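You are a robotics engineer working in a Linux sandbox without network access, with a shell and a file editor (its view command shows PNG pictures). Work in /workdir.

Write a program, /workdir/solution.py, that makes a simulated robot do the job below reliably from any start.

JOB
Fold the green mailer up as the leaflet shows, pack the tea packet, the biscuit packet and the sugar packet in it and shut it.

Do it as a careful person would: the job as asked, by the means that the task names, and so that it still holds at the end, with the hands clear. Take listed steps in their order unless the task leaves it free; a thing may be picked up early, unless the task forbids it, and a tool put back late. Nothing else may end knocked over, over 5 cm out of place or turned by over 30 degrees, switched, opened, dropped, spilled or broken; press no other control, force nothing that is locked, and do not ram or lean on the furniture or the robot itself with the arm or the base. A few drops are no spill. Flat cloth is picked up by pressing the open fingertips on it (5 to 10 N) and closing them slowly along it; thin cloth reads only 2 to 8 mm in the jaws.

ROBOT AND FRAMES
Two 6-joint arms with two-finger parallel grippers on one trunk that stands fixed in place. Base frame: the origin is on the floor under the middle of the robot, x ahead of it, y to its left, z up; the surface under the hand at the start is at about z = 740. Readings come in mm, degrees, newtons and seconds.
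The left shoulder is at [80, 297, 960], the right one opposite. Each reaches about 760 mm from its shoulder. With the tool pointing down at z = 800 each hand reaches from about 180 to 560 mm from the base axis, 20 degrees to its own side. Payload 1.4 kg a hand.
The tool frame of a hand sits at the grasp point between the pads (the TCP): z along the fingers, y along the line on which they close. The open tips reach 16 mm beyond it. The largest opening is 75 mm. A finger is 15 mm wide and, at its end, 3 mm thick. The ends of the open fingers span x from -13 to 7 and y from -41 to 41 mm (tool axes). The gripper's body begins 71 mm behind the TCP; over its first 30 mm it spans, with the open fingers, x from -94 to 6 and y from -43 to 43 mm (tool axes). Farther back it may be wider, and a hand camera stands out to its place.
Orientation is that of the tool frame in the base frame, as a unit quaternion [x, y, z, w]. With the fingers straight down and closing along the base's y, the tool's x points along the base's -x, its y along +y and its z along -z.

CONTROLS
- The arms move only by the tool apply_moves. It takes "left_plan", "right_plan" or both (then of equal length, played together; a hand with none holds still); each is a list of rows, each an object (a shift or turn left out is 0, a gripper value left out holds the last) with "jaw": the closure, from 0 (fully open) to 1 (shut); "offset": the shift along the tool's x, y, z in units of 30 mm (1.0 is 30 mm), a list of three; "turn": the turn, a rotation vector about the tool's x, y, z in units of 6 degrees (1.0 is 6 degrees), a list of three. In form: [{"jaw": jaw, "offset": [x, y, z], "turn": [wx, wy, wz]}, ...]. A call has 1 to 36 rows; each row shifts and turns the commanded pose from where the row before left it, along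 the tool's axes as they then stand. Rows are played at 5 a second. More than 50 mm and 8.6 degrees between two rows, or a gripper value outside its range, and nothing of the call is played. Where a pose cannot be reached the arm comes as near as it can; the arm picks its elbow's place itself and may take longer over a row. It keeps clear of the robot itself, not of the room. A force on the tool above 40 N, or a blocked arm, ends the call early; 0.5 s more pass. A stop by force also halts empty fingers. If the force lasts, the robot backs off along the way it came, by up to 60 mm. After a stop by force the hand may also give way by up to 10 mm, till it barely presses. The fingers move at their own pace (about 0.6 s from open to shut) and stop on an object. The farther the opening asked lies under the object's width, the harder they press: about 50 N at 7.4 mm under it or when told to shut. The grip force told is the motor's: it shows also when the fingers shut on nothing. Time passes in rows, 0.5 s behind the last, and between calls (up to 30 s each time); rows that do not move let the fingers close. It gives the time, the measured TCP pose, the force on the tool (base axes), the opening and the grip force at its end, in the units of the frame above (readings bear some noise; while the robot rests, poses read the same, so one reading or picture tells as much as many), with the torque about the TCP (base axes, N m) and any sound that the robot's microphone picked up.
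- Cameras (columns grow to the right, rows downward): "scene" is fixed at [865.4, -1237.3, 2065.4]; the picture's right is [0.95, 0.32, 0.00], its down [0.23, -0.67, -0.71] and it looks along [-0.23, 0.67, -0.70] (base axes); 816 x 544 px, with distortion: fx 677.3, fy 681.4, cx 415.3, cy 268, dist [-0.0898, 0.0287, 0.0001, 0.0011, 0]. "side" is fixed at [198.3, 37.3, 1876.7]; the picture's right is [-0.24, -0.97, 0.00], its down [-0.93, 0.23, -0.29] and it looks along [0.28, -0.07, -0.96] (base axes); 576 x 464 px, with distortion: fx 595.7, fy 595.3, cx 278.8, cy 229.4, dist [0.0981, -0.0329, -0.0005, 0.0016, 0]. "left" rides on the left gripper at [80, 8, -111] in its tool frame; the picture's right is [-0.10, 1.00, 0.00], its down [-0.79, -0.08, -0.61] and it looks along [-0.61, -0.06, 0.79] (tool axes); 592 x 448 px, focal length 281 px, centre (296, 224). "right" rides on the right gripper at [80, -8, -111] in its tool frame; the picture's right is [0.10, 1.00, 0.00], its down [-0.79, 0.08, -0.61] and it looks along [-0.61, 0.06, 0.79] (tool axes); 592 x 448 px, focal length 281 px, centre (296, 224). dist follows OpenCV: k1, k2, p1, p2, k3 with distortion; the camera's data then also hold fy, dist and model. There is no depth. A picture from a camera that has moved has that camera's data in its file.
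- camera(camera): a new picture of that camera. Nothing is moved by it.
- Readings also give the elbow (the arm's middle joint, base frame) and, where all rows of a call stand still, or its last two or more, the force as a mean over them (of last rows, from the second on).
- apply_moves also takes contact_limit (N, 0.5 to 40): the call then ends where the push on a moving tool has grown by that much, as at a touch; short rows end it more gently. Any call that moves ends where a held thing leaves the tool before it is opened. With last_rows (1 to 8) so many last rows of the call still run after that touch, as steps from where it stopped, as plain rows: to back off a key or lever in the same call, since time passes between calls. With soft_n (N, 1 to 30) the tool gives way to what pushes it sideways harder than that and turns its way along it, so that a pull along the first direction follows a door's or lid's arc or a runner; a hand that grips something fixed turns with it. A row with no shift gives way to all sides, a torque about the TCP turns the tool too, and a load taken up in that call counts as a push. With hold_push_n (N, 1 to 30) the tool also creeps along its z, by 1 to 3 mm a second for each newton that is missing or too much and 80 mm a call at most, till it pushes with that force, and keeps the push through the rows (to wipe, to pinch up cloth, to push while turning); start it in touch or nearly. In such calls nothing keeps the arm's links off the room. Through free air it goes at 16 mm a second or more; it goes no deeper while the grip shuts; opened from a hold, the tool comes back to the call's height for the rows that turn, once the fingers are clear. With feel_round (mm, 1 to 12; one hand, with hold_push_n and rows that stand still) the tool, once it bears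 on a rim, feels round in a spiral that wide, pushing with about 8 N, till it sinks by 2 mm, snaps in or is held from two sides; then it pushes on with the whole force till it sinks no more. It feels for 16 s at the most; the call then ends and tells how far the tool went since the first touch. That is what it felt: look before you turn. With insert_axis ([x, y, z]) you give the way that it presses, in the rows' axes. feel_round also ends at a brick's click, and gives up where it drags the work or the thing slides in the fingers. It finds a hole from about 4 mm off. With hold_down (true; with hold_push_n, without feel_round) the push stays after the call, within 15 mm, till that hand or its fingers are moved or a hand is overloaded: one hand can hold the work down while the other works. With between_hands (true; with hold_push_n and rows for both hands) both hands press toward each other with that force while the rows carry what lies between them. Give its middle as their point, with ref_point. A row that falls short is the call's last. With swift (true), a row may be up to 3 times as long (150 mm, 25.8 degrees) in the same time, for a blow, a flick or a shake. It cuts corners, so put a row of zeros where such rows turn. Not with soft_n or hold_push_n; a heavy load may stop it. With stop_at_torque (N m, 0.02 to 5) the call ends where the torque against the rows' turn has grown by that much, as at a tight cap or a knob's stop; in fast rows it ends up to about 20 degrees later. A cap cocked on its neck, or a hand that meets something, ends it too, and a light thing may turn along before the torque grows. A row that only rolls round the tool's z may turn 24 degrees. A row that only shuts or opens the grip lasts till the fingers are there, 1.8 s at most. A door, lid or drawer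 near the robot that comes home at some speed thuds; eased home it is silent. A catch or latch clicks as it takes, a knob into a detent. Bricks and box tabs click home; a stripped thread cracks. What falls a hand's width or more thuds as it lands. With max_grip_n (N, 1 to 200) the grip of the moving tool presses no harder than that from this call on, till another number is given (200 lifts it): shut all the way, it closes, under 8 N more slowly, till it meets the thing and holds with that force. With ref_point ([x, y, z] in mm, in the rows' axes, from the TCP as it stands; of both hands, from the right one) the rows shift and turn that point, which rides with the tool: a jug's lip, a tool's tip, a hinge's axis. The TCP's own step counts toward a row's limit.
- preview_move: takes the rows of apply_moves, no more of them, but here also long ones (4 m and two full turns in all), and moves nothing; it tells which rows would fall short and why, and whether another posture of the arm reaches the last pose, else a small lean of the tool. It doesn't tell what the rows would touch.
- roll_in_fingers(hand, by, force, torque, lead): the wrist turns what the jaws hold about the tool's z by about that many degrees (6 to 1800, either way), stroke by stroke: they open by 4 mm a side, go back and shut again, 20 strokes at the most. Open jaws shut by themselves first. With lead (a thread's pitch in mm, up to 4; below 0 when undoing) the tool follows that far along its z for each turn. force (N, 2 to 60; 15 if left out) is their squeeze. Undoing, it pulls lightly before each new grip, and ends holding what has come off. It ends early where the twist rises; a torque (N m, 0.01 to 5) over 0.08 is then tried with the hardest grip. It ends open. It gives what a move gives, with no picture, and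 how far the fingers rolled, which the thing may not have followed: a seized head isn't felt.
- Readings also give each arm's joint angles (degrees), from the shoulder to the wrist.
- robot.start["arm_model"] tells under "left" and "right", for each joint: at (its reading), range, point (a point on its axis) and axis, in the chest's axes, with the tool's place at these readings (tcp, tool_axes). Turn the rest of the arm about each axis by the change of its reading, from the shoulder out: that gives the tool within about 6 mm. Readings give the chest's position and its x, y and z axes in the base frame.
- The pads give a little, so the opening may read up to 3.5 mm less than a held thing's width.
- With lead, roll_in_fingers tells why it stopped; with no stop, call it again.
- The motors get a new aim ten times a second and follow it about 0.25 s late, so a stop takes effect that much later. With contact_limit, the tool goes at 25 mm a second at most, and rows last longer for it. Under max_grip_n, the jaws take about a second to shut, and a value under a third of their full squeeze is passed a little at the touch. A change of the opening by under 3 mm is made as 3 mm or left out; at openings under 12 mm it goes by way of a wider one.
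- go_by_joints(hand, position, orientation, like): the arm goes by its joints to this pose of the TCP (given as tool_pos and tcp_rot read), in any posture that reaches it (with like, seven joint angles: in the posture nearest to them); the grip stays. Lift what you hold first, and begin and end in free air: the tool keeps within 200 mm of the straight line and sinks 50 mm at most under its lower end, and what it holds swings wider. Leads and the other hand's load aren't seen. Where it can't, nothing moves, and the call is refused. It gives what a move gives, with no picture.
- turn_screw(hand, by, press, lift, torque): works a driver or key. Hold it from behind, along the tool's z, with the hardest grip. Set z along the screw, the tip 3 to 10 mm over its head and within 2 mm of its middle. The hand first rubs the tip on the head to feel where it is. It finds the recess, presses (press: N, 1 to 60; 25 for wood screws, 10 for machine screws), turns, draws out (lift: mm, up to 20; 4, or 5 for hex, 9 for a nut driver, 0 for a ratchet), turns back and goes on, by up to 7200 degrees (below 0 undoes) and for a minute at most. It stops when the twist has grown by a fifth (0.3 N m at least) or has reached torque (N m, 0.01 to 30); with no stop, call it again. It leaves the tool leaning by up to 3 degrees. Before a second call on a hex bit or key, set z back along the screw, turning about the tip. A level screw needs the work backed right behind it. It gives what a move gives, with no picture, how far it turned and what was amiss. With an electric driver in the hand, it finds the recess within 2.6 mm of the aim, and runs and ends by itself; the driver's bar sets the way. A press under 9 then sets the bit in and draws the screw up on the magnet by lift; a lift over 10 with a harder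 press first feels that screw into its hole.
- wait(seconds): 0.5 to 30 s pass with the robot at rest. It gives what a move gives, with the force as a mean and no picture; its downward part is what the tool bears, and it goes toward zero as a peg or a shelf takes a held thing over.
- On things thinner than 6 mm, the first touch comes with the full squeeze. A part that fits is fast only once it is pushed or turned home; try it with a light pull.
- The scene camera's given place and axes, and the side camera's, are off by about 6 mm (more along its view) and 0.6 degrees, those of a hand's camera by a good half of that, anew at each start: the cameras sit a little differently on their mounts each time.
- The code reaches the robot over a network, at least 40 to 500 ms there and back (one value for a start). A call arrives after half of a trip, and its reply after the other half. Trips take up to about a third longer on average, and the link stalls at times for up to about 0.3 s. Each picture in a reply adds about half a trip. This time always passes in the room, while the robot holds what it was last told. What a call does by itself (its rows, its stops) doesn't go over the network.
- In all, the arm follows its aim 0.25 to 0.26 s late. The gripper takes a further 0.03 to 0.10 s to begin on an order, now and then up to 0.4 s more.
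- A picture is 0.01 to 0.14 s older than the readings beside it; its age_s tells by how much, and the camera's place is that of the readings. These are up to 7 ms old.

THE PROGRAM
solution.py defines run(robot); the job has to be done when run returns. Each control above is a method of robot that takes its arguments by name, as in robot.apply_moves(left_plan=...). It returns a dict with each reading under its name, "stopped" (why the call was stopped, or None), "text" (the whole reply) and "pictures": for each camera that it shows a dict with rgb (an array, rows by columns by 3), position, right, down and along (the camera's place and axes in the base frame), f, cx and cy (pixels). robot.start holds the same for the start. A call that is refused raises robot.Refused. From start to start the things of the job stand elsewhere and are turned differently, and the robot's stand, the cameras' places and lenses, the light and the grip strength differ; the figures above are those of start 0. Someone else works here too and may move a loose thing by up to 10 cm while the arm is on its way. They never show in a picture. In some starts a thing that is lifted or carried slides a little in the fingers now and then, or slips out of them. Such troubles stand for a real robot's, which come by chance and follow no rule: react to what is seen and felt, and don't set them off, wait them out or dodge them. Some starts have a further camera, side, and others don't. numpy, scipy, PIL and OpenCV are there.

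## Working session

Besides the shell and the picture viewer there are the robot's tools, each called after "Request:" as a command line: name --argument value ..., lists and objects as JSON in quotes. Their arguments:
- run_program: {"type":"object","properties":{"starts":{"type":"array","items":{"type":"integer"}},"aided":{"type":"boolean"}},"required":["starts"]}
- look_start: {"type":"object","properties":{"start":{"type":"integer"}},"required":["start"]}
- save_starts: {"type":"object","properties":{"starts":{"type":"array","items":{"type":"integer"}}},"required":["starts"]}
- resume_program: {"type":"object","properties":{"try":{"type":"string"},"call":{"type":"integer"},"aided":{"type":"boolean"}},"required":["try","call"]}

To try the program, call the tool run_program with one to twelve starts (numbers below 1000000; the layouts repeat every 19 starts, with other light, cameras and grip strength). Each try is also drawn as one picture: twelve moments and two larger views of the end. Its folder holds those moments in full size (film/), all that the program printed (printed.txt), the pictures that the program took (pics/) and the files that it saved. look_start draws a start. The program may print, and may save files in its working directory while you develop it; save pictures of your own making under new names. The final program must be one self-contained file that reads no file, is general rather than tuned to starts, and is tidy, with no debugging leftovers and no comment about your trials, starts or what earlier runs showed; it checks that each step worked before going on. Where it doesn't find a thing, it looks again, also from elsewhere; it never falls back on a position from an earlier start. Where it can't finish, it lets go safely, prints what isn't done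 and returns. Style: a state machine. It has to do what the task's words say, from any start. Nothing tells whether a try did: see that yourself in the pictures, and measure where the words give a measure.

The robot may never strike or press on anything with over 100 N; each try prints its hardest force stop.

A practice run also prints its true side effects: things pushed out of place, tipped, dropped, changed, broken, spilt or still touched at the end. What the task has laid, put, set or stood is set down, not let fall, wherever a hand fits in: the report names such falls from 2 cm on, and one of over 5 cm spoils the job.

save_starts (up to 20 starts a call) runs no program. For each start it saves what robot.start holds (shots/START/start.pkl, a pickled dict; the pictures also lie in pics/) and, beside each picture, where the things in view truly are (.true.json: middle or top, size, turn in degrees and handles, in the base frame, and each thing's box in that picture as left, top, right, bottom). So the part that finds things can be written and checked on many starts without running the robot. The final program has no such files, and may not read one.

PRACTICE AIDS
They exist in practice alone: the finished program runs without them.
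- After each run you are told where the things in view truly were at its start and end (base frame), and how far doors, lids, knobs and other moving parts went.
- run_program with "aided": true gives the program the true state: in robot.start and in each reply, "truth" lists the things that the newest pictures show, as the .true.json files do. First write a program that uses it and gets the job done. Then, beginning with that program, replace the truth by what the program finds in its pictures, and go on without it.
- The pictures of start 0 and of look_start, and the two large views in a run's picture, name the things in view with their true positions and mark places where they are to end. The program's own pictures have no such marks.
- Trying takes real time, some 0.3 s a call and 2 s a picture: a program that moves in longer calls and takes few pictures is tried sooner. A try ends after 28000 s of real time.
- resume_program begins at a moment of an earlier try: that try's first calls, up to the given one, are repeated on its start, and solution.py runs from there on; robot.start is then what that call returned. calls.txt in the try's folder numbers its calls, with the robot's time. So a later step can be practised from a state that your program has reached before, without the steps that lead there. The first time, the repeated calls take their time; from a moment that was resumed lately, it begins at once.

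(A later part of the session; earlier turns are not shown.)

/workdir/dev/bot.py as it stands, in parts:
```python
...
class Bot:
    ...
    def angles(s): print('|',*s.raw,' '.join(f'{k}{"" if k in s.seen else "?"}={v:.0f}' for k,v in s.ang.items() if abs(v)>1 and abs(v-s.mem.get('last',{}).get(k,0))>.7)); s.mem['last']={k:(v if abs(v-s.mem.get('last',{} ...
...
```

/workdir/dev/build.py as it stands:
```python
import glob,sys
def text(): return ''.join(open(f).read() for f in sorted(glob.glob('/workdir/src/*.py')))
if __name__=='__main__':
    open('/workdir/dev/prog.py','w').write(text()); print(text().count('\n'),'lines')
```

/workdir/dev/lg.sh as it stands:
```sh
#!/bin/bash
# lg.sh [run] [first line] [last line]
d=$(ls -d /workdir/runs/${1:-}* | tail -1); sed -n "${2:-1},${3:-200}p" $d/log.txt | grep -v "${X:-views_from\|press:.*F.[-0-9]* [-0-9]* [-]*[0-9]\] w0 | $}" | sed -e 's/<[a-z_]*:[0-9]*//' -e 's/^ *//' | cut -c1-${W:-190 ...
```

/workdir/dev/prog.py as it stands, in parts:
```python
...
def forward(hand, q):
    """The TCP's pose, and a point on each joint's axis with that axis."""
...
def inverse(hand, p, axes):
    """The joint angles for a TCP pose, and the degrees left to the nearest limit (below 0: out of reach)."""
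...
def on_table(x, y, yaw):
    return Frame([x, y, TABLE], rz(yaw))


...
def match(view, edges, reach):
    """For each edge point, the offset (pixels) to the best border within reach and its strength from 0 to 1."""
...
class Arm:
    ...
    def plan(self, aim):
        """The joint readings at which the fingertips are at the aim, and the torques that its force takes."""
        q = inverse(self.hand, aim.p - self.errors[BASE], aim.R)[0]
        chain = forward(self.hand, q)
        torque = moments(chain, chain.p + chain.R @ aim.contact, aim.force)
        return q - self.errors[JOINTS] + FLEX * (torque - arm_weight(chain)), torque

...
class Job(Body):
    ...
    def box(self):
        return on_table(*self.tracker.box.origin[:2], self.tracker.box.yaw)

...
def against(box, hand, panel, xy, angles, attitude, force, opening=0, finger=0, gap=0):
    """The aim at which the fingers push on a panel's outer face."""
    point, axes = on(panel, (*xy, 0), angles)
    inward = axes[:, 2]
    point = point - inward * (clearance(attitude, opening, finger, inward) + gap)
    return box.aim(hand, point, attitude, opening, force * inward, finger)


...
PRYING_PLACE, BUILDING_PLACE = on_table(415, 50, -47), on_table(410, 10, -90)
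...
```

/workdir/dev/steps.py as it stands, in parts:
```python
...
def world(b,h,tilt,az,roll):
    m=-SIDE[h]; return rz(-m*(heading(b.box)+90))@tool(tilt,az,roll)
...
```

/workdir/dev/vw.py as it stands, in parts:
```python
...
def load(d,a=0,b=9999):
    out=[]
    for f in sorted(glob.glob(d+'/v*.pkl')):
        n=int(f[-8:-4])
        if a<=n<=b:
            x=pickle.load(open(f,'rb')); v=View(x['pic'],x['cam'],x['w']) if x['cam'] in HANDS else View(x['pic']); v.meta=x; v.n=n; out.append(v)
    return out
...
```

```bash
cd /workdir; cat > /tmp/w1.py <<'EOF'
import re,glob,sys
for d in sorted(glob.glob(f'/workdir/runs/{sys.argv[1]}_start*')):
    look=''; out=[]
    for l in open(d+'/log.txt'):
        if 'LOOK' in l: look=l
        m=re.match(r'\s+(\d+) bend_wing:(\d+)\S*\s+([lr]) at\[(.*?)\] e\[(.*?)\] F\[(.*?)\] w([\d.]+).*\|(.*)',l)
        if not m: continue
        p=list(map(int,m[4].split())); e=list(map(int,m[5].split())); w=float(m[7])
        if p[0]>190:
            if out: print(*out)
            out=[d[-2:],m[3],*re.findall(r' (lid\??=\S+)',look),*re.findall(m[3].upper()+r'(wing\??=\S+)',look),'|']
        elif 70<p[0]<135 and p[1]<84 and not (w<1 and p[1]>60):
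            out.append(f'({p[0]},{p[1]-w/2:.0f}) e{e[0]},{e[1]} '+''.join(x[0][0]+x[1] for x in re.findall(r'(wing|lid)=(-?\d+)',m[8]))+';')
    if out: print(*out)
EOF
python3 /tmp/w1.py 094; grep -n "wing=-" runs/094_start{70,47,74}/log.txt | grep -v LOOK | cut -c1-200 | head -20
```

```text
21 r lid?=-12 | (128,40) e-3,-2 w22; (119,29) e-1,-4 w38; (101,28) e-5,-2 l0w59; (89,38) e4,9 l2w72;
21 r lid?=7(-4) wing=36 | (125,14) e-6,-12 w50; (112,4) e-6,-11 ; (97,2) e-8,-10 w41; (73,6) e-12,-5 w36;
21 r wing=36 | (124,14) e-7,-11 w49; (112,4) e-7,-11 w51; (97,2) e-8,-10 w44; (72,6) e-12,-5 w36;
29 r lid?=-12 wing=-8 | (129,38) e-2,-3 w29; (116,23) e-3,-8 w52; (103,27) e-3,-2 w64; (81,25) e-3,-3 l-8w93;
29 l lid?=-10 | (128,37) e-3,-2 w23; (120,25) e0,-4 w42; (102,23) e-5,-4 w64l-0; (82,26) e-2,0 w93l-4;
38 r lid?=-10 wing=-16 | (130,35) e-2,-5 w33; (116,21) e-3,-9 w55; (101,20) e-5,-8 w70; (80,25) e-4,-2 w93;
38 l lid?=-6(-4) | (129,36) e-2,-2 w25; (118,22) e-2,-7 w49; (103,22) e-3,-5 w65; (82,22) e-3,-3 w94l-4;
41 r lid?=-10 wing=-7 | (129,37) e-2,-2 w24; (117,21) e-2,-8 w49; (102,22) e-4,-6 w62; (80,23) e-4,-4 l-3w96;
41 l | (129,33) e-2,-1 w24; (117,16) e-2,-8 w51; (104,17) e-2,-4 w62; (82,17) e-2,-3 w93l1;
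47 r wing=-22 | (125,11) e-6,-17 w-23; (111,2) e-8,-16 ; (95,3) e-11,-12 ; (82,4) e-3,-9 ;
47 r wing=-23 | (124,13) e-7,-16 w-22; (108,5) e-10,-15 ; (93,4) e-13,-12 ; (81,4) e-3,-11 ;
47 r wing=-22 | (125,13) e-6,-17 ; (110,3) e-9,-17 ; (94,3) e-12,-14 ; (82,4) e-3,-11 ;
61 r lid?=-10 wing=-8 | (131,36) e-1,-2 w30; (117,21) e-3,-7 w53; (101,20) e-5,-6 w69; (81,22) e-4,-3 w94;
61 l lid?=-10 | (129,39) e-2,-1 w23; (119,25) e-1,-5 w43; (103,24) e-3,-3 w62; (81,24) e-3,-2 w99l-3;
68 r lid?=-11 | (129,38) e-3,-2 w21; (119,25) e-1,-5 w40; (104,27) e-2,-1 w52l2; (90,39) e5,12 w36l8;
68 r wing=26 | (129,15) e-2,-11 w45; (116,5) e-2,-10 w43; (99,4) e-6,-9 w27; (78,8) e-7,-4 ;
68 r wing=26 | (129,15) e-2,-11 w45; (117,6) e-2,-10 w43; (100,4) e-6,-9 w27; (77,8) e-8,-4 ;
70 r lid?=-6 wing=-24 | (124,20) e-7,-15 w-24; (109,12) e-11,-14 ; (95,10) e-11,-13 ; (81,14) e-3,-8 l-13;
70 r lid?=-8 wing=-24 | (123,22) e-8,-15 w-24; (108,14) e-11,-14 ; (93,12) e-13,-13 ; (83,16) e-2,-8 w-26l-14;
70 r lid?=-8 wing=-24 | (124,22) e-8,-15 ; (109,12) e-11,-15 ; (92,11) e-14,-13 ; (82,15) e-2,-9 w-26l-13;
71 r lid?=-12 wing=-6 | (131,39) e-1,-2 w24; (119,25) e-1,-6 w45; (104,26) e-2,-3 w61; (85,31) e0,2 l-4w90;
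71 l lid?=-6 | (129,34) e-2,-1 w24; (118,20) e-1,-5 w47; (103,21) e-3,-2 w61; (81,21) e-3,-1 w95l-1;
73 r lid?=-8 wing=-16 | (129,33) e-3,-4 w31; (115,18) e-4,-9 w55; (100,18) e-6,-7 w70; (80,21) e-5,-2 w95;
73 l lid?=-4(-3) | (127,33) e-4,-3 w26; (116,19) e-3,-8 w50; (100,19) e-6,-5 w66; (79,19) e-6,-4 w98l-0;
74 r lid?=-7 wing=-15 | (128,32) e-3,-4 w34; (114,17) e-5,-8 w58; (100,16) e-6,-7 w72; (78,19) e-6,-3 w96;
74 l lid?=-4(-4) | (129,36) e-2,-1 w21; (118,20) e-1,-6 w46; (103,21) e-3,-3 w61; (84,23) e-1,0 l2w91;
runs/094_start70/log.txt:130:   168 bend_back_wall:1400<back_wall:1800  l at[54 6 63] e[-1 9 4] F[5 8 6] w0.0 g40 | back=137 LBear=-3 Rwing=-10 lid=-5
runs/094_start70/log.txt:131:   169 bend_back_wall:1400<back_wall:1800  l at[54 1 57] e[-1 13 16] F[9 10 16] w0.0 g40 | back=142 LBear=-14 Rwing=-21 lid=-13
runs/094_start70/log.txt:132:   170 bend_back_wall:1400<back_wall:1800  l at[53 -3 52] e[-2 11 25] F[11 10 19] w0.0 g41 | back=146 LBear=-24 Rwing=-33 lid=-16
runs/094_start70/log.txt:133:   171 wait 15 w0.0,0.0 | back=149 LBear=-36 Rwing=-45 lid=-19
runs/094_start70/log.txt:157:   193 take_wall:1440<slide_box:1459  r at[33 -59 119] e[-2 -1 -5] F[0 -4 0] w44.1 g0 | Rwing=-24
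runs/094_start70/log.txt:438:   543 bend_wing:1645<wings:1917  r at[135 85 125] e[1 3 -4] F[0 4 0] w0.0 g46 | Rwing=-26
runs/094_start70/log.txt:439:   545 bend_wing:1647<wings:1917  r at[124 20 125] e[-7 -15 -4] F[2 4 -2] w0.0 g46 l at[40 -59 50] e[0 0 -1] F[2 -4 14] w2.3 g60 | Rwing=-24
runs/094_start70/log.txt:458:   566 bend_wing:1645<wings:1917  r at[134 88 122] e[0 1 -5] F[1 3 -1] w0.0 g46 | Rwing=-27
runs/094_start70/log.txt:459:   569 bend_wing:1647<wings:1917  r at[123 22 127] e[-8 -15 -4] F[2 4 -1] w0.0 g46 l at[41 -59 51] e[1 1 0] F[2 -4 14] w2.3 g60 | Rwing=-24
runs/094_start70/log.txt:462:   572 bend_wing:1647<wings:1917  r at[83 50 136] e[-2 -8 -4] F[4 -1 2] w68.2 g0 l at[38 -59 52] e[-2 0 0] F[3 0 15] w2.3 g60 | Rwing=-26 lid=-14 box(423,15,741,-87,0) tea
runs/094_start70/log.txt:463:   573 bend_wing:1647<wings:1917  r at[54 58 138] e[3 1 -3] F[1 4 0] w47.7 g0 l at[38 -58 52] e[-2 2 0] F[2 3 16] w2.3 g60 | Rwing=-24 box(426,17,741,-85,0) tea(425,22,751
runs/094_start70/log.txt:482:   595 bend_wing:1647<wings:1917  r at[82 49 137] e[-2 -9 -3] F[3 -1 2] w67.8 g0 l at[38 -58 52] e[-2 1 1] F[2 2 16] w2.3 g60 | Rwing=-26 lid=-13 box(428,16,742,-85,0) tea
runs/094_start70/log.txt:483:   596 bend_wing:1647<wings:1917  r at[53 59 142] e[1 2 0] F[2 3 1] w48.3 g0 l at[38 -57 52] e[-2 2 0] F[0 1 14] w2.3 g61 | Rwing=-24 box(430,18,741,-84,0) tea(430,24,751,
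runs/094_start47/log.txt:120:   154 bend_back_wall:1400<back_wall:1800  l at[53 -1 56] e[-2 11 16] F[7 8 15] w0.0 g41 | LBear=-11 back=141 lid=-10 Rwing=-27 box(420,51,741,-52,0)
runs/094_start47/log.txt:121:   155 bend_back_wall:1400<back_wall:1800  l at[49 -2 50] e[-6 11 24] F[8 5 17] w0.0 g42 | LBear=-20 back=144 lid=-14 Rwing=-36
runs/094_start47/log.txt:122:   156 wait 15 w0.0,0.0 | LBear=-26 back=146 Rwing=-42
runs/094_start47/log.txt:146:   178 take_wall:1440<slide_box:1459  r at[33 -59 122] e[-2 0 -1] F[1 -3 0] w45.0 g0 | Rwing=-22
runs/094_start47/log.txt:410:   495 bend_wing:1645<wings:1917  r at[132 76 126] e[-2 0 -6] F[0 4 -1] w0.0 g42 | Rwing=-24
runs/094_start47/log.txt:411:   498 bend_wing:1647<wings:1917  r at[125 11 117] e[-6 -17 -9] F[1 3 0] w0.0 g42 l at[40 -58 50] e[0 1 -2] F[1 -3 14] w2.3 g55 | Rwing=-23
runs/094_start47/log.txt:430:   521 bend_wing:1645<wings:1917  r at[134 78 126] e[0 -2 -5] F[1 2 -1] w0.0 g39 | Rwing=-24
```

```bash
cd /workdir; cat src/d_packets.py; n=$(grep -n "STATE fill_box" runs/094_start68/log.txt | head -1 | cut -d: -f1); m=$(grep -n "STATE wings" runs/094_start68/log.txt | head -1 | cut -d: -f1); W=200 dev/lg.sh 094_start68 $n $((m+1))
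```

```text
# ---------------------------------------------------------------- handling packets

GRASP_TILT = 27
Grasp = namedtuple('Grasp', 'hand yaw tilt lean room merit')


def leaning(tilt, back):
    """Tool axes that close along X, with the hand leaning back toward the robot and out to its own side."""
    return rx(back) @ tool(tilt, 0, -90)


def ease(hand, aims):
    """The least room that these aims leave: degrees to a joint's limit, or mm to the table or the robot's trunk."""
    centres, radii = np.vstack([aim.p + BODY_BALLS[:, :3] @ aim.R.T for aim in aims]), np.tile(BODY_BALLS[:, 3], len(aims))
    gaps = np.minimum(centres[:, 2] - TABLE, from_trunk(centres))
    return min(min(inverse(hand, aim.p, aim.R)[1] for aim in aims), (gaps - radii).min() - 8)


def grasp_at(name, centre, yaw, tilt, lean):
    """The aim that straddles a packet across its width."""
    axes, opening = rz(yaw) @ rx(lean) @ ry(tilt) @ np.diag([1.0, -1, -1]), min(75, PACKETS[name][1] + 22)
    tip = np.array([*centre[:2], centre[2] - PACKETS[name][2] / 2 + 2 + clearance(axes, opening)])
    return Aim(tip - axes @ TIP, axes, opening, NONE)


def grasp_room(hand, aim):
    return ease(hand, [aim, raised(aim, 28), drawn_back(raised(aim, 10), 85)])


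def grasps(name, packet, tilts=(GRASP_TILT,), leans=(0,)):
    """The grasps that are within easy reach, the easiest first."""
    options = []
    for hand in HANDS:
        for style in corners((packet.yaw, packet.yaw + 180), tilts, leans):
            room = grasp_room(hand, grasp_at(name, packet.centre, *style))
            merit = min(room, 15) - 0.1 * abs(style[1]) - 0.6 * abs(style[2]) + 0.02 * SIDE[hand] * packet.centre[1]
            if room > 3:
                options.append(Grasp(hand, *style, room, merit))
    return sorted(options, key=lambda grasp: -grasp.merit)


def note_packets(job, views, names):
    """Notes where these packets lie on the table, each from the nearest camera that shows it."""
    for name in names:
        job.packets.pop(name, None)
        found = [(norm(packet.centre - view.eye) * (1 + packet.misfit), packet) for view in views
                 for packet in [find_packet(view, name)] if packet]
        if found:
            job.packets[name] = min(found, key=lambda pair: pair[0])[1]


def seek_packets(job, names):
    """Looks over the table for these packets, from one place after another."""
    for pose in SURVEY + CALIBRATION[:1]:
        note_packets(job, job.views_from(pose), names)
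        names = [name for name in names if name not in job.packets]
        if not names:
            return
    note_packets(job, [job.view(camera) for camera in job.robot.start['pictures'] if camera not in HANDS], names)
    if any(name not in job.packets for name in names):
        raise GiveUp(f'cannot find the {names[0]} packet')


def pick(job, name, grasp):
    """Takes a packet after a look from just above it. Gives its grasp, or None if the packet was not there."""
    hand, known = grasp.hand, job.packets[name]
    above = drawn_back(raised(grasp_at(name, known.centre, *grasp[1:4]), 10), 85)
    job.fly({hand: above, OTHER[hand]: ROOM.aim(OTHER[hand], *REST)}, hold=2)
    note_packets(job, [job.view(hand)], [name])
    packet = job.packets.get(name)
    if not packet or norm(packet.centre - known.centre) > 20 or abs(wrap(packet.yaw - known.yaw, 180)) > 12:
        return None
    del job.packets[name]
    grasp = grasp._replace(yaw=grasp.yaw + wrap(packet.yaw - grasp.yaw, 180))
    aim = grasp_at(name, packet.centre, *grasp[1:4])
    job.go(hand, [drawn_back(raised(aim, 25), 10), raised(aim, 25)])
    job.settle(hand)
    job.go(hand, aim, step=10, hold=1)
    if job.miss(hand)[2] < 8 and abs(job.grip(hand, 0, max_grip_n=20) - PACKETS[name][1]) < 6:
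        return grasp
    job.grip(hand, 75)
    job.rise(hand, 50)
    return None


def hook(job, name, spot):
    """Draws a packet that is too far away for a grasp toward a spot, with the shut fingertips behind it."""
    packet = job.packets.pop(name)
    hand = L if packet.centre[1] > 0 else R
    pull = spot - packet.centre
    way = pull / norm(pull)
    behind = packet.centre - way * (28 - ((packet_corners(name, NONE, packet.yaw)) @ way).min())
    out = behind - shoulder(hand)
    options = []
    for tilt, roll in corners((15, 30, 42), (0, -45, 45, -90, 90), (0,))[:, :2]:
        axes = tool(tilt, np.degrees(np.arctan2(-out[1], -out[0])), roll)
        start = Aim(np.array([*behind[:2], TABLE + 5 + clearance(axes)]) - axes @ TIP, axes, 0, NONE)
        aims = [raised(start, 60), start, start._replace(p=start.p + way * min(norm(pull) + 25, 130))]
        options.append((min(ease(hand, aims), 10) - 0.05 * tilt, aims))
    above, start, end = max(options, key=lambda option: option[0])[1]
    job.fly({hand: above})
    job.go(hand, [start, end], step=12)
    job.go(hand, [end._replace(p=end.p - 15 * way), raised(end._replace(p=end.p - 15 * way), 60)])


def parked(name, packet):
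    """Whether a packet lies out of the way of the folding, leaves room for another, and can be taken for packing."""
    x, y = packet.centre[:2]
    return (y > 425 or y < -385) and (300 < x < 410 or x > 490) and any(way.room > 6 for way in grasps(name, packet))


def parking_spots(job, name):
    """The freest spots beside the working area, each with its merit."""
    here = job.packets[name].centre
    others = [packet.centre[:2] for other, packet in job.packets.items() if other != name]
    mailer = Shape(job.box, job.tracker.angles)
    spots = corners((360, 385, 515, 540), (450, 490, 530) if here[1] > 0 else (-410, -450), (here[2],))

    def merit(spot):
        gap = min([mailer.distance(spot[None])[0] + 30] + [norm((spot[:2] - other) * [0.85, 1]) for other in others])
        return min(gap, 120) - 0.03 * norm(spot - here) - 0.05 * abs(spot[1])

    spots = [(merit(spot), spot) for spot in spots if parked(name, Packet(spot, 0, 0))]
    return sorted(spots, key=lambda pair: -pair[0])[:5]


def park(job, name):
    """Carries a packet low over the table to a free spot, and lays it about lengthwise away from the robot."""
    packet, spots, options = job.packets[name], parking_spots(job, name), []
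    for grasp in grasps(name, packet, range(-40, 41, 10), (0, -8, 8))[:24]:
        start = raised(grasp_at(name, packet.centre, *grasp[1:4]), 26)
        for merit, spot in spots:
            for yaw in (0, 180, 30, -30, 150, 210, 60, -60, 120, 240):
                end = grasp_at(name, spot, yaw, grasp.tilt, grasp.lean)
                if grasp_room(grasp.hand, end) > 4 and ease(grasp.hand, between(start, raised(end, 26), 999, 30)) > 4:
                    options.append((merit + 0.3 * grasp.merit - 0.1 * abs(wrap(yaw, 180)), grasp, end))
    if not options:
        return hook(job, name, spots[0][1])
    grasp, end = max(options, key=lambda option: option[0])[1:]
    if not pick(job, name, grasp):
        return None
    hand, held = grasp.hand, end._replace(w=0)
    job.go(hand, [raised(job.goal(hand), 26), raised(held, 26), raised(held, 10), held], step=30, turn=8)
    job.grip(hand, end.w)
    job.go(hand, [raised(end, 25), drawn_back(raised(end, 10), 85)], step=40, hold=2)
    return note_packets(job, [job.view(hand)], [name])


def pack(job, name, grasp):
    """Lays a packet on the middle of the floor, or on the packets that are there."""
    if not pick(job, name, grasp):
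        return
    hand, box, (length, width, _) = grasp.hand, job.box, PACKETS[name]
    attitude, level = leaning(0, GRASP_TILT), CARD + sum(PACKETS[other][2] for other in job.packed)

    def at(x, y, z, opening=0):
        return box.aim(hand, (x, y, z + 2 + clearance(attitude)), attitude, opening)

    if box.tip_of(hand, job.goal(hand))[0] > 300:
        way = [raised(job.goal(hand), 20), at(300, 0, 30), at(190, -10, 92)]
    else:
        way = [raised(job.goal(hand), 92)]
    job.go(hand, way + [at(60, -5, 92), at(0, 0, 90)], step=30, turn=8)
    if job.arm[hand].w < width - 12:
        return
    job.settle(hand)
    end = near_end(job.view(hand), name)
    y = 3 if end is None else np.clip(3 - box.from_room(end)[1] - length / 2, -22, 22)
    job.go(hand, at(0, y, 88), step=9)
    job.go(hand, [at(0, y, level + 12), at(0, y, level - 1)], step=9, hold=1)
    job.grip(hand, width + 10)
    job.go(hand, at(0, 0, 100, width + 10), step=30)


def lies_inside(job, name):
    """Whether a look down into the mailer shows this packet."""
    hand = min(HANDS, key=lambda hand: norm(job.goal(hand).p - job.box.origin))
    above = job.box.aim(hand, (-40, -5, 125), rx(18) @ tool(0, 0, 0), 75)
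    job.fly({hand: above, OTHER[hand]: ROOM.aim(OTHER[hand], *REST)}, hold=2)
    view = job.view(hand)
    mouth = np.zeros_like(view.free)
    fill(mouth, view.project(job.box.to_room(corners((-80, 80), (-50, 50), (75,)))), 1)
    return (coloured(view, name) * mouth).sum() > 250
STATE fill_box call 446 t 1019 clock 22:01:35
447 pick:1122  l at[454 -116 88] e[2 -2 -4] F[0 1 2] w75.0 g0 r at[329 -124 190] e[-1 -1 0] F[-2 -3 -1] w0.0 g42 | 
packets tea[354.1 452.4] err[-5.9  1.4] -1
449 pick:1130  l at[456 -81 28] e[2 -2 -3] F[0 -2 1] w75.0 g0 | 
453 pick:1132  l at[455 -80 5] e[1 -1 -1] F[0 1 4] w75.0 g0 | 
454 grip:872  l at[454 -79 5] e[0 -1 0] F[0 -1 -2] w60.0 g0 | 
455 wait 0.5 w52.8,0.0 | tea(360,453,749,-179,0)
457 pack:1217  l at[2 -2 93] e[2 -2 -2] F[3 -3 -1] w52.2 g17 | box(432,-120,741,-91,0) tea(430,2,825,179,5)
462 pack:1223  l at[2 -3 92] e[2 -3 -2] F[-2 2 -1] w52.2 g17 | tea(428,1,821,179,5)
463 pack:1224  l at[-40 42 71] e[-40 42 63] F[3 -3 16] w52.4 g17 | box(478,-164,741,-91,0) tea(476,-42,808,179,9)
464 grip:872  l at[-36 43 69] e[-36 43 62] F[5 -4 16] w64.4 g0 | box(480,-169,741,-91,0) tea(477,-43,748,177,0)
466 pack:1226  l at[0 -1 110] e[0 -1 4] F[0 -1 -1] w64.4 g0 | box(465,-181,741,-91,0) tea(476,-41,748,179,0)
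STATE fill_box call 466 t 1057 clock 22:02:55
467 lies_inside:1233  l at[-40 -7 123] e[0 -2 -2] F[5 -3 0] w75.0 g0 r at[329 -123 190] e[0 0 0] F[1 3 1] w0.0 g41 | 
469 pick:1122  l at[455 38 88] e[1 -3 -4] F[-2 -5 0] w72.0 g0 r at[330 -123 190] e[1 0 0] F[1 4 0] w0.0 g42 | 
packets biscuit[508.2 450.4] err[-6.8 -1.6] -0
471 pick:1130  l at[456 72 26] e[0 -3 -4] F[-1 -4 0] w72.0 g0 | 
473 pick:1132  l at[456 74 3] e[0 -2 -3] F[1 -1 2] w72.0 g0 | 
474 grip:872  l at[456 74 5] e[0 -1 -1] F[-1 -1 -2] w57.2 g0 | 
477 pack:1217  l at[0 -4 91] e[0 -4 -5] F[2 -1 0] w47.7 g17 | biscuit(429,0,832,178,1)
482 pack:1223  l at[4 -7 88] e[4 -2 -5] F[-3 4 -2] w47.7 g17 | biscuit(425,3,828,178,1)
483 pack:1224  l at[0 -6 24] e[0 -1 0] F[1 1 2] w47.7 g16 | biscuit(428,1,765,179,0)
484 grip:872  l at[1 -6 23] e[1 -1 -2] F[1 0 3] w57.6 g0 | biscuit(428,5,757,180,25)
486 pack:1226  l at[0 1 108] e[0 1 3] F[0 0 -2] w57.6 g0 | 
STATE fill_box call 486 t 1096 clock 22:04:04
487 lies_inside:1233  l at[-40 -5 121] e[0 0 -4] F[5 -4 -1] w74.7 g0 r at[330 -120 192] e[0 3 2] F[0 -1 -1] w0.0 g42 | 
489 pick:1122  r at[404 96 90] e[-1 3 -1] F[-1 -3 1] w60.0 g0 l at[331 -141 189] e[0 -2 -1] F[-1 -3 -1] w0.0 g40 | 
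packets sugar[ 541.  -411.5] err[-12.   -4.5] -1
491 pick:1130  r at[406 128 28] e[2 -2 -3] F[-1 -3 1] w60.0 g0 | 
493 pick:1132  r at[404 127 4] e[-1 -3 -2] F[0 0 4] w60.0 g0 | 
494 grip:872  r at[405 128 4] e[0 -1 -2] F[-1 -4 1] w41.4 g0 | 
495 wait 0.5 w0.0,37.6 | sugar(553,-410,748,-180,0)
497 pack:1217  r at[1 -1 93] e[1 -1 -2] F[3 -3 0] w37.6 g17 | box(463,-100,741,-101,0) tea(495,19,748,169,0) biscuit(430,64,756,-127,21) sugar(429,-3,835,179,1)
502 pack:1223  r at[0 1 95] e[0 0 1] F[0 0 -2] w37.6 g17 | sugar(431,-3,835,179,0)
503 pack:1224  r at[-10 8 77] e[-10 8 37] F[1 -5 16] w37.8 g18 | fron=91 box(465,-98,753,-102,7) tea(496,21,748,168,0) biscuit(431,64,748,-126,0) sugar(437,8,824,-180,2)
504 grip:872  r at[-2 3 44] e[-2 3 3] F[-1 0 1] w47.9 g0 | fron=90 box(455,-99,741,-98,0) sugar(423,11,775,172,86)
506 pack:1226  r at[-1 0 109] e[-1 0 4] F[0 0 -1] w47.9 g0 | box(453,-100,741,-97,0) sugar(423,10,775,173,83)
STATE fill_box call 506 t 1133 clock 22:05:21
507 lies_inside:1233  r at[-39 -5 124] e[1 0 -1] F[3 -2 1] w75.0 g0 l at[330 -140 189] e[0 0 -1] F[1 1 1] w0.0 g39 | 
STATE wings call 508 t 1137 clock 22:05:29
```

```bash
cd /workdir; n=$(grep -n "STATE back_wall" runs/094_start72/log.txt | tail -1 | cut -d: -f1); W=260 dev/lg.sh 094_start72 $n 400; grep -n -B3 -A3 "! 101" runs/094_start72/log.txt | cut -c1-220; head -30 runs/094_start72/log.txt | cut -c1-200
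```

```text
STATE back_wall call 144 t 297 clock 21:40:47
LOOK 0.6s 147 conf 0.94 box (414.0, 52.0, 741.0, -52.0, 0) err [-5.2 -0.2] -0.3 | fron=29 back=83 lid=-10 LBear=-13 RBear?=-13 Rwing?=-19(+11)
STATE front_wall call 147 t 302 clock 21:40:57
148 bend_front_wall:1417  r at[31 -140 109] e[1 4 4] F[0 0 1] w0.0 g42 | 
149 press:1266  l at[14 1 46] e[-1 -1 -1] F[3 0 2] w0.0 g42 | 
150 press:1267  l at[16 25 9] e[1 1 3] F[3 -1 5] w0.0 g42 | 
151 press:1268  l at[12 25 11] e[-3 1 4] F[3 -1 18] w0.0 g42 | 
! 152 right hand out of reach, approached as far as the arm can: row 6 (row 6: the arm would meet the robot's body; short by 13.0 mm and 0.0 degrees)
154 bend_front_wall:1419  r at[32 -138 56] e[0 0 0] F[-1 0 3] w0.0 g42 | 
front_wall: a pose was out of reach
157 grip:872  r at[32 -137 56] e[0 1 0] F[0 -1 2] w0.0 g42 | 
! 159 right hand out of reach, approached as far as the arm can: row 2 (row 2: the arm would meet the robot's body; short by 21.0 mm and 1.0 degrees)
161 back_off:1954  r at[32 -137 57] e[0 0 0] F[0 1 -4] w0.0 g42 | 
GIVEUP front_wall Halt('a pose was out of reach')
END 161 t 322 21:41:31 {'find the flat mailer': 1, 'put the biscuit packet aside': 1, 'put the sugar packet aside': 1, 'move the blank into place': 1, 'measure the arms against the blank': 1, 'lift a corner of the blank': 1, 'break the front crease': 1, 'break
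75-   98 press:1268<break_front_crease:1338  l at[12 2 11] e[-3 2 4] F[2 -1 23] w0.0 g42 | 
76-   99 break_front_crease:1339<front_is_ajar:1785  r at[136 -128 37] e[-1 -1 -2] F[0 -1 2] w60.0 g0 | 
77-   100 break_front_crease:1340<front_is_ajar:1785  r at[136 -126 32] e[-1 -1 6] F[1 -7 10] w59.5 g0 | 
78:    ! 101 stopped in row 7 (right hand): the force on the tool passed its limit at 40 N (the readings are from after the stop); the commanded pose is now the measured one
79-   104 break_front_crease:1342<front_is_ajar:1785  l at[12 0 11] e[-3 0 4] F[2 0 24] w0.0 g42 | 
80-   105 break_front_crease:1342<front_is_ajar:1785  r at[120 -92 38] e[0 2 3] F[2 1 -2] w60.0 g0 | 
81-   105 break_front_crease:1342<front_is_ajar:1785  r at[120 -92 38] e[0 2 3] F[2 1 -2] w60.0 g0 | 
STATE survey call 0 t 0 clock 21:31:24
   1 views_from:1022<survey:1730  l at[350 230 281] e[0 0 1] F[2 0 1] w75.0 g0 r at[351 229 278] e[1 -1 -2] F[-1 0 -2] w75.0 g0 | box(378,95,741,-77,0) tea(565,512,748,54,0) biscuit(580,391,748,90,0) 
   4 views_from:1022<survey:1730  l at[349 209 238] e[-1 -1 -2] F[-1 1 1] w75.0 g0 r at[351 210 239] e[1 0 -1] F[-1 0 1] w75.0 g0 | 
   7 views_from:1022<survey:1730  l at[148 259 289] e[-2 -1 -1] F[1 0 -3] w75.0 g0 r at[149 258 287] e[-1 -2 -3] F[2 0 -2] w75.0 g0 | 
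   10 views_from:1022<survey:1730  l at[331 432 228] e[1 2 -2] F[-1 -2 -1] w75.0 g0 r at[332 434 229] e[2 4 -1] F[-1 -3 -2] w75.0 g0 | 
  CAL 12 conf 0.91 box (378.0, 95.0, 741.0, -77.0, 0) err [-4.1  1.6] -0.1 | 
   errors [ 0.5 -0.4 -0.5 -2.1 -0.2  1.7 -9.8  5.7  2.5 -3.   1.2  0.  -0.1 -0.1 -0.2] [ 0.2 -0.4 -0.2  1.3  0.8 -2.2  2.9  4.4  2.7  2.   2.7  1.3 -0.1  0.1 -0.3]
   packets tea[561.8 511.4] err[-3.2 -0.6] 0 biscuit[576.4 390.9] err[-3.6 -0.1] -0 sugar[ 319.1 -189.6] err[-3.9  2.4] -1
STATE clear_table call 12 t 15 clock 21:31:50
   13 pick:1122<park:1194  l at[243 251 101] e[-1 0 -1] F[1 -6 0] w72.0 g0 r at[396 -181 190] e[-2 -4 0] F[2 2 1] w0.0 g38 | 
   packets biscuit[577.9 390.7] err[-2.1 -0.3] -1
   15 pick:1130<park:1194  l at[240 270 36] e[-1 5 3] F[0 -5 1] w72.0 g0 | 
   19 pick:1132<park:1194  l at[241 263 5] e[0 -2 -3] F[1 1 1] w72.0 g0 | 
   20 grip:872<pick:1133  l at[241 266 10] e[0 1 2] F[0 1 0] w51.0 g0 | 
   23 park:1197<clear_table:1750  l at[342 91 10] e[0 1 2] F[-1 -1 6] w47.9 g17 | biscuit(389,448,748,-180,0)
   24 grip:872<park:1198  l at[340 90 7] e[-2 0 -2] F[0 2 5] w69.8 g0 | 
   26 park:1199<clear_table:1750  l at[329 87 107] e[-1 0 4] F[1 0 -1] w69.8 g0 | 
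   packets biscuit[387.3 450.3] err[-1.7  1.3] -0
STATE clear_table call 27 t 44 clock 21:32:31
   28 pick:1122<park:1194  r at[263 -115 96] e[-4 2 -2] F[1 -4 0] w59.7 g0 l at[246 -35 192] e[0 -5 2] F[0 2 0] w0.0 g42 | 
   packets sugar[ 317.  -189.8] err[-6.   2.2] -1
   30 pick:1130<park:1194  r at[264 -118 27] e[-3 1 -1] F[0 0 2] w59.7 g0 | 
   32 pick:1132<park:1194  r at[266 -118 4] e[-1 2 1] F[-2 1 6] w59.7 g0 | 
   33 grip:872<pick:1133  r at[265 -120 4] e[-2 0 1] F[-1 2 6] w45.3 g1 | 
   34 wait 0.5 w0.0,37.7 | sugar(320,-191,748,-120,0)
   36 park:1197<clear_table:1750  r at[493 -129 7] e[3 -2 4] F[0 -1 5] w37.5 g16 | sugar(363,-414,750,-180,3)
   37 grip:872<park:1198  r at[492 -128 3] e[1 -1 0] F[3 0 6] w60.3 g0 | sugar(363,-414,748,-180,0)
   39 park:1199<clear_table:1750  r at[490 -125 100] e[-1 2 2] F[0 0 -1] w60.5 g0 | 
   packets sugar[ 358.2 -411.2] err[-4.8  2.8] 0
STATE clear_table call 40 t 64 clock 21:33:06
```

```bash
cd /workdir; grep -h "out of reach" runs/094_start72/log.txt; grep -h "out of reach" runs/09[0-4]*/log.txt | cut -c1-160 | head -20; cat > /tmp/d3.py <<'EOF'
import sys,pickle; sys.path.insert(0,'/workdir/dev')
from dry2 import *
import har
d=pickle.load(open('/workdir/runs/094_start72/s0147.pkl','rb'))['job']
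arm=d['arm'][R]; t=d['tracker']; box=on_table(*t.box.origin[:2],t.box.yaw); print(box.origin,box.yaw,t.angles['front'])
def board(h,p,Rm):
    Pts,N=geo.world(h,(p,Rm),0); dd=np.hypot(*np.maximum(Pts[:,::2]-[153,870],0).T)+np.minimum(np.maximum(Pts[:,0]-153,Pts[:,2]-870),0); k=dd.argmin(); return round(dd[k]),N[k],Pts[k]
def show(box,att,y,ang=23,x=30):
    a=against(box,R,'front',(x,y),{'front':ang},att,0)
    q=arm.plan(a)[0]; c=forward(R,q); print(box.origin[:2],round(box.yaw),att,x,y,'true',board(R,a.p,a.R),'cmd',board(R,c.p,c.R)[0],round(inverse(R,a.p,a.R)[1]))
for b in (box,PRYING_PLACE,on_table(405,50,-53),on_table(425,50,-47)):
    show(b,(55,-75,-90),-150); show(b,(55,-75,-90),-119,x=15)
for att in ((55,-65,-90),(50,-75,-90),(50,-60,-90),(55,-55,-90)):
    show(box,att,-150); show(box,att,-140); show(box,att,-119,x=15)
EOF
python3 /tmp/d3.py; grep -n "pack biscuit\|STATE fill_box" runs/094_start38/log.txt | head; grep -h "packets \|STATE clear\|STATE fill" runs/094_start{73,61,38}/log.txt | cut -c1-150
```

```text
    ! 152 right hand out of reach, approached as far as the arm can: row 6 (row 6: the arm would meet the robot's body; short by 13.0 mm and 0.0 degrees)
front_wall: a pose was out of reach
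    ! 159 right hand out of reach, approached as far as the arm can: row 2 (row 2: the arm would meet the robot's body; short by 21.0 mm and 1.0 degrees)
GIVEUP front_wall Halt('a pose was out of reach')
    ! 371 right hand out of reach, approached as far as the arm can: row 1 (row 1: the arm would meet the robot's body; short by 18.0 mm and 4.0 degrees)
    ! 377 right hand out of reach, approached as far as the arm can: row 1 (row 1: the arm would meet the robot's body; short by 12.0 mm and 2.0 degrees)
GIVEUP side_walls Halt('a pose was out of reach')
    ! 152 right hand out of reach, approached as far as the arm can: row 6 (row 6: the arm would meet the robot's body; short by 13.0 mm and 0.0 degrees)
front_wall: a pose was out of reach
    ! 159 right hand out of reach, approached as far as the arm can: row 2 (row 2: the arm would meet the robot's body; short by 21.0 mm and 1.0 degrees)
GIVEUP front_wall Halt('a pose was out of reach')
[408.8  51.8 740. ] -52.31680933295754 29.776212633852086
[408.8  51.8] -52 (55, -75, -90) 30 -150 true (-3, np.str_('cam'), array([150. , -92.2, 825.2])) cmd -3 14
[408.8  51.8] -52 (55, -75, -90) 15 -119 true (10, np.str_('cam'), array([163.5, -62.9, 813.1])) cmd 10 21
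[415.  50.] -47 (55, -75, -90) 30 -150 true (18, np.str_('cam'), array([ 170.7, -117.3,  825.2])) cmd 18 20
[415.  50.] -47 (55, -75, -90) 15 -119 true (28, np.str_('cam'), array([181.3, -86.9, 813.1])) cmd 28 25
[405.  50.] -53 (55, -75, -90) 30 -150 true (-8, np.str_('cam'), array([144.5, -90.9, 825.2])) cmd -9 13
[405.  50.] -53 (55, -75, -90) 15 -119 true (5, np.str_('cam'), array([158.3, -61.7, 813.1])) cmd 5 19
[425.  50.] -47 (55, -75, -90) 30 -150 true (28, np.str_('cam'), array([ 180.7, -117.3,  825.2])) cmd 28 22
[425.  50.] -47 (55, -75, -90) 15 -119 true (38, np.str_('cam'), array([191.3, -86.9, 813.1])) cmd 39 27
[408.8  51.8] -52 (55, -65, -90) 30 -150 true (5, np.str_('cam'), array([ 158. , -120.1,  825. ])) cmd 5 20
[408.8  51.8] -52 (55, -65, -90) 30 -140 true (12, np.str_('cam'), array([ 165.3, -114.4,  821.1])) cmd 12 22
[408.8  51.8] -52 (55, -65, -90) 15 -119 true (18, np.str_('cam'), array([171.4, -90.7, 812.9])) cmd 18 25
[408.8  51.8] -52 (50, -75, -90) 30 -150 true (0, np.str_('cam'), array([153.1, -88.2, 836. ])) cmd 1 16
[408.8  51.8] -52 (50, -75, -90) 30 -140 true (7, np.str_('cam'), array([160.4, -82.6, 832.1])) cmd 8 18
[408.8  51.8] -52 (50, -75, -90) 15 -119 true (14, np.str_('cam'), array([166.5, -58.9, 823.9])) cmd 14 23
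[408.8  51.8] -52 (50, -60, -90) 30 -150 true (13, np.str_('cam'), array([ 165.7, -128.7,  835.6])) cmd 13 25
[408.8  51.8] -52 (50, -60, -90) 30 -140 true (20, np.str_('cam'), array([ 173. , -123.1,  831.7])) cmd 21 27
[408.8  51.8] -52 (50, -60, -90) 15 -119 true (26, np.str_('cam'), array([179.1, -99.4, 823.5])) cmd 27 31
[408.8  51.8] -52 (55, -55, -90) 30 -150 true (18, np.str_('cam'), array([ 170.7, -146.1,  824.8])) cmd 18 27
[408.8  51.8] -52 (55, -55, -90) 30 -140 true (25, np.str_('cam'), array([ 178. , -140.5,  820.9])) cmd 25 29
[408.8  51.8] -52 (55, -55, -90) 15 -119 true (31, np.str_('cam'), array([ 184.1, -116.8,  812.7])) cmd 31 32
402:STATE fill_box call 477 t 1029 clock 22:02:21
413:STATE fill_box call 494 t 1060 clock 22:03:22
422:STATE fill_box call 510 t 1087 clock 22:04:03
436:STATE fill_box call 532 t 1126 clock 22:05:14
448:STATE fill_box call 549 t 1158 clock 22:06:16
   packets tea[532.3 429.6] err[-5.7 -2.4] 0 biscuit[680.8 312.4] err[-5.2 -1.6] 0 sugar[ 491.7 -398.9] err[-4.3 -1.9] -0
STATE clear_table call 12 t 16 clock 21:33:02
STATE clear_table call 15 t 30 clock 21:33:17
   packets biscuit LOST
   packets biscuit[589.2 355.6] err[-3.8 -3.4] -2
   packets biscuit[586.5 358.3] err[-6.5 -0.7] -1
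   packets biscuit[385.8 452.6] err[-7.2 -2.4] -1
STATE clear_table call 35 t 67 clock 21:34:10
STATE fill_box call 382 t 895 clock 21:57:10
   packets tea[540.4 497.5] err[-7.6  1.5] 0
STATE fill_box call 384 t 900 clock 21:57:15
   packets tea[541.2 494.9] err[-6.8 -1.1] -0
STATE fill_box call 404 t 936 clock 21:58:15
   packets biscuit[389.1 454.7] err[-3.9 -0.3] -0
STATE fill_box call 425 t 976 clock 21:59:24
   packets sugar[ 493.2 -399. ] err[-2.8 -2. ] 0
STATE fill_box call 445 t 1016 clock 22:00:37
   packets tea[374.1 430.7] err[-3.9 -4.3] -1 biscuit[424.6 304.3] err[-2.4 -4.7] 0 sugar[ 381.9 -355. ] err[-0.1 -5. ] 0
STATE clear_table call 12 t 14 clock 21:33:06
   packets sugar[ 383.5 -354.9] err[ 1.5 -4.9] -0
STATE clear_table call 23 t 33 clock 21:33:31
   packets sugar[ 310.2 -336.5] err[-0.8 -4.5] 0
   packets sugar[ 314.  -336.3] err[ 3.  -4.3] -0
   packets sugar[ 357.9 -410.7] err[ 1.9 -5.7] 0
STATE clear_table call 40 t 58 clock 21:34:06
   packets biscuit[424. 304.] err[-3. -5.] -0
   packets biscuit[513.4 453.4] err[-5.6 -1.6] 0
STATE clear_table call 54 t 78 clock 21:34:36
STATE fill_box call 389 t 803 clock 21:55:36
   packets tea[373.6 433.7] err[-4.4 -1.3] 0
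STATE fill_box call 407 t 833 clock 21:56:15
   packets biscuit[514.5 452.9] err[-4.5 -2.1] 0
STATE fill_box call 427 t 867 clock 21:56:58
   packets sugar[ 356.  -410.7] err[ 0.  -5.7] 0
STATE fill_box call 449 t 901 clock 21:57:46
   packets tea[368.7 398.8] err[-4.3  0.8] 0 biscuit[526.2 408. ] err[-5.8 -1. ] 1 sugar[ 476.6 -222.8] err[-4.4  0.2] -1
STATE clear_table call 12 t 15 clock 21:32:28
   packets biscuit[526.  408.5] err[-6.  -0.5] 1
   packets biscuit[515.  447.7] err[-5.   0.7] 1
STATE clear_table call 26 t 41 clock 21:33:05
   packets tea[369.5 398.5] err[-3.5  0.5] -1
   packets tea[359.2 452.2] err[-5.8  2.2] -0
STATE clear_table call 38 t 60 clock 21:33:36
   packets sugar[ 475.8 -220.3] err[-5.2  2.7] 0
   packets sugar[ 514. -414.] err[-5. -2.] 1
STATE clear_table call 50 t 81 clock 21:34:05
STATE fill_box call 477 t 1029 clock 22:02:21
   packets tea[358.2 453. ] err[-6.8  3. ] -0
STATE fill_box call 494 t 1060 clock 22:03:22
   packets biscuit[513.2 448.9] err[-6.8  1.9] 0
STATE fill_box call 510 t 1087 clock 22:04:03
   packets biscuit[575.3 390.2] err[-7.7  5.2] 1
   packets biscuit[575.5 384.6] err[-7.5 -0.4] -1
STATE fill_box call 532 t 1126 clock 22:05:14
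   packets sugar[ 510.9 -415.6] err[-8.1 -3.6] -0
STATE fill_box call 549 t 1158 clock 22:06:16
```

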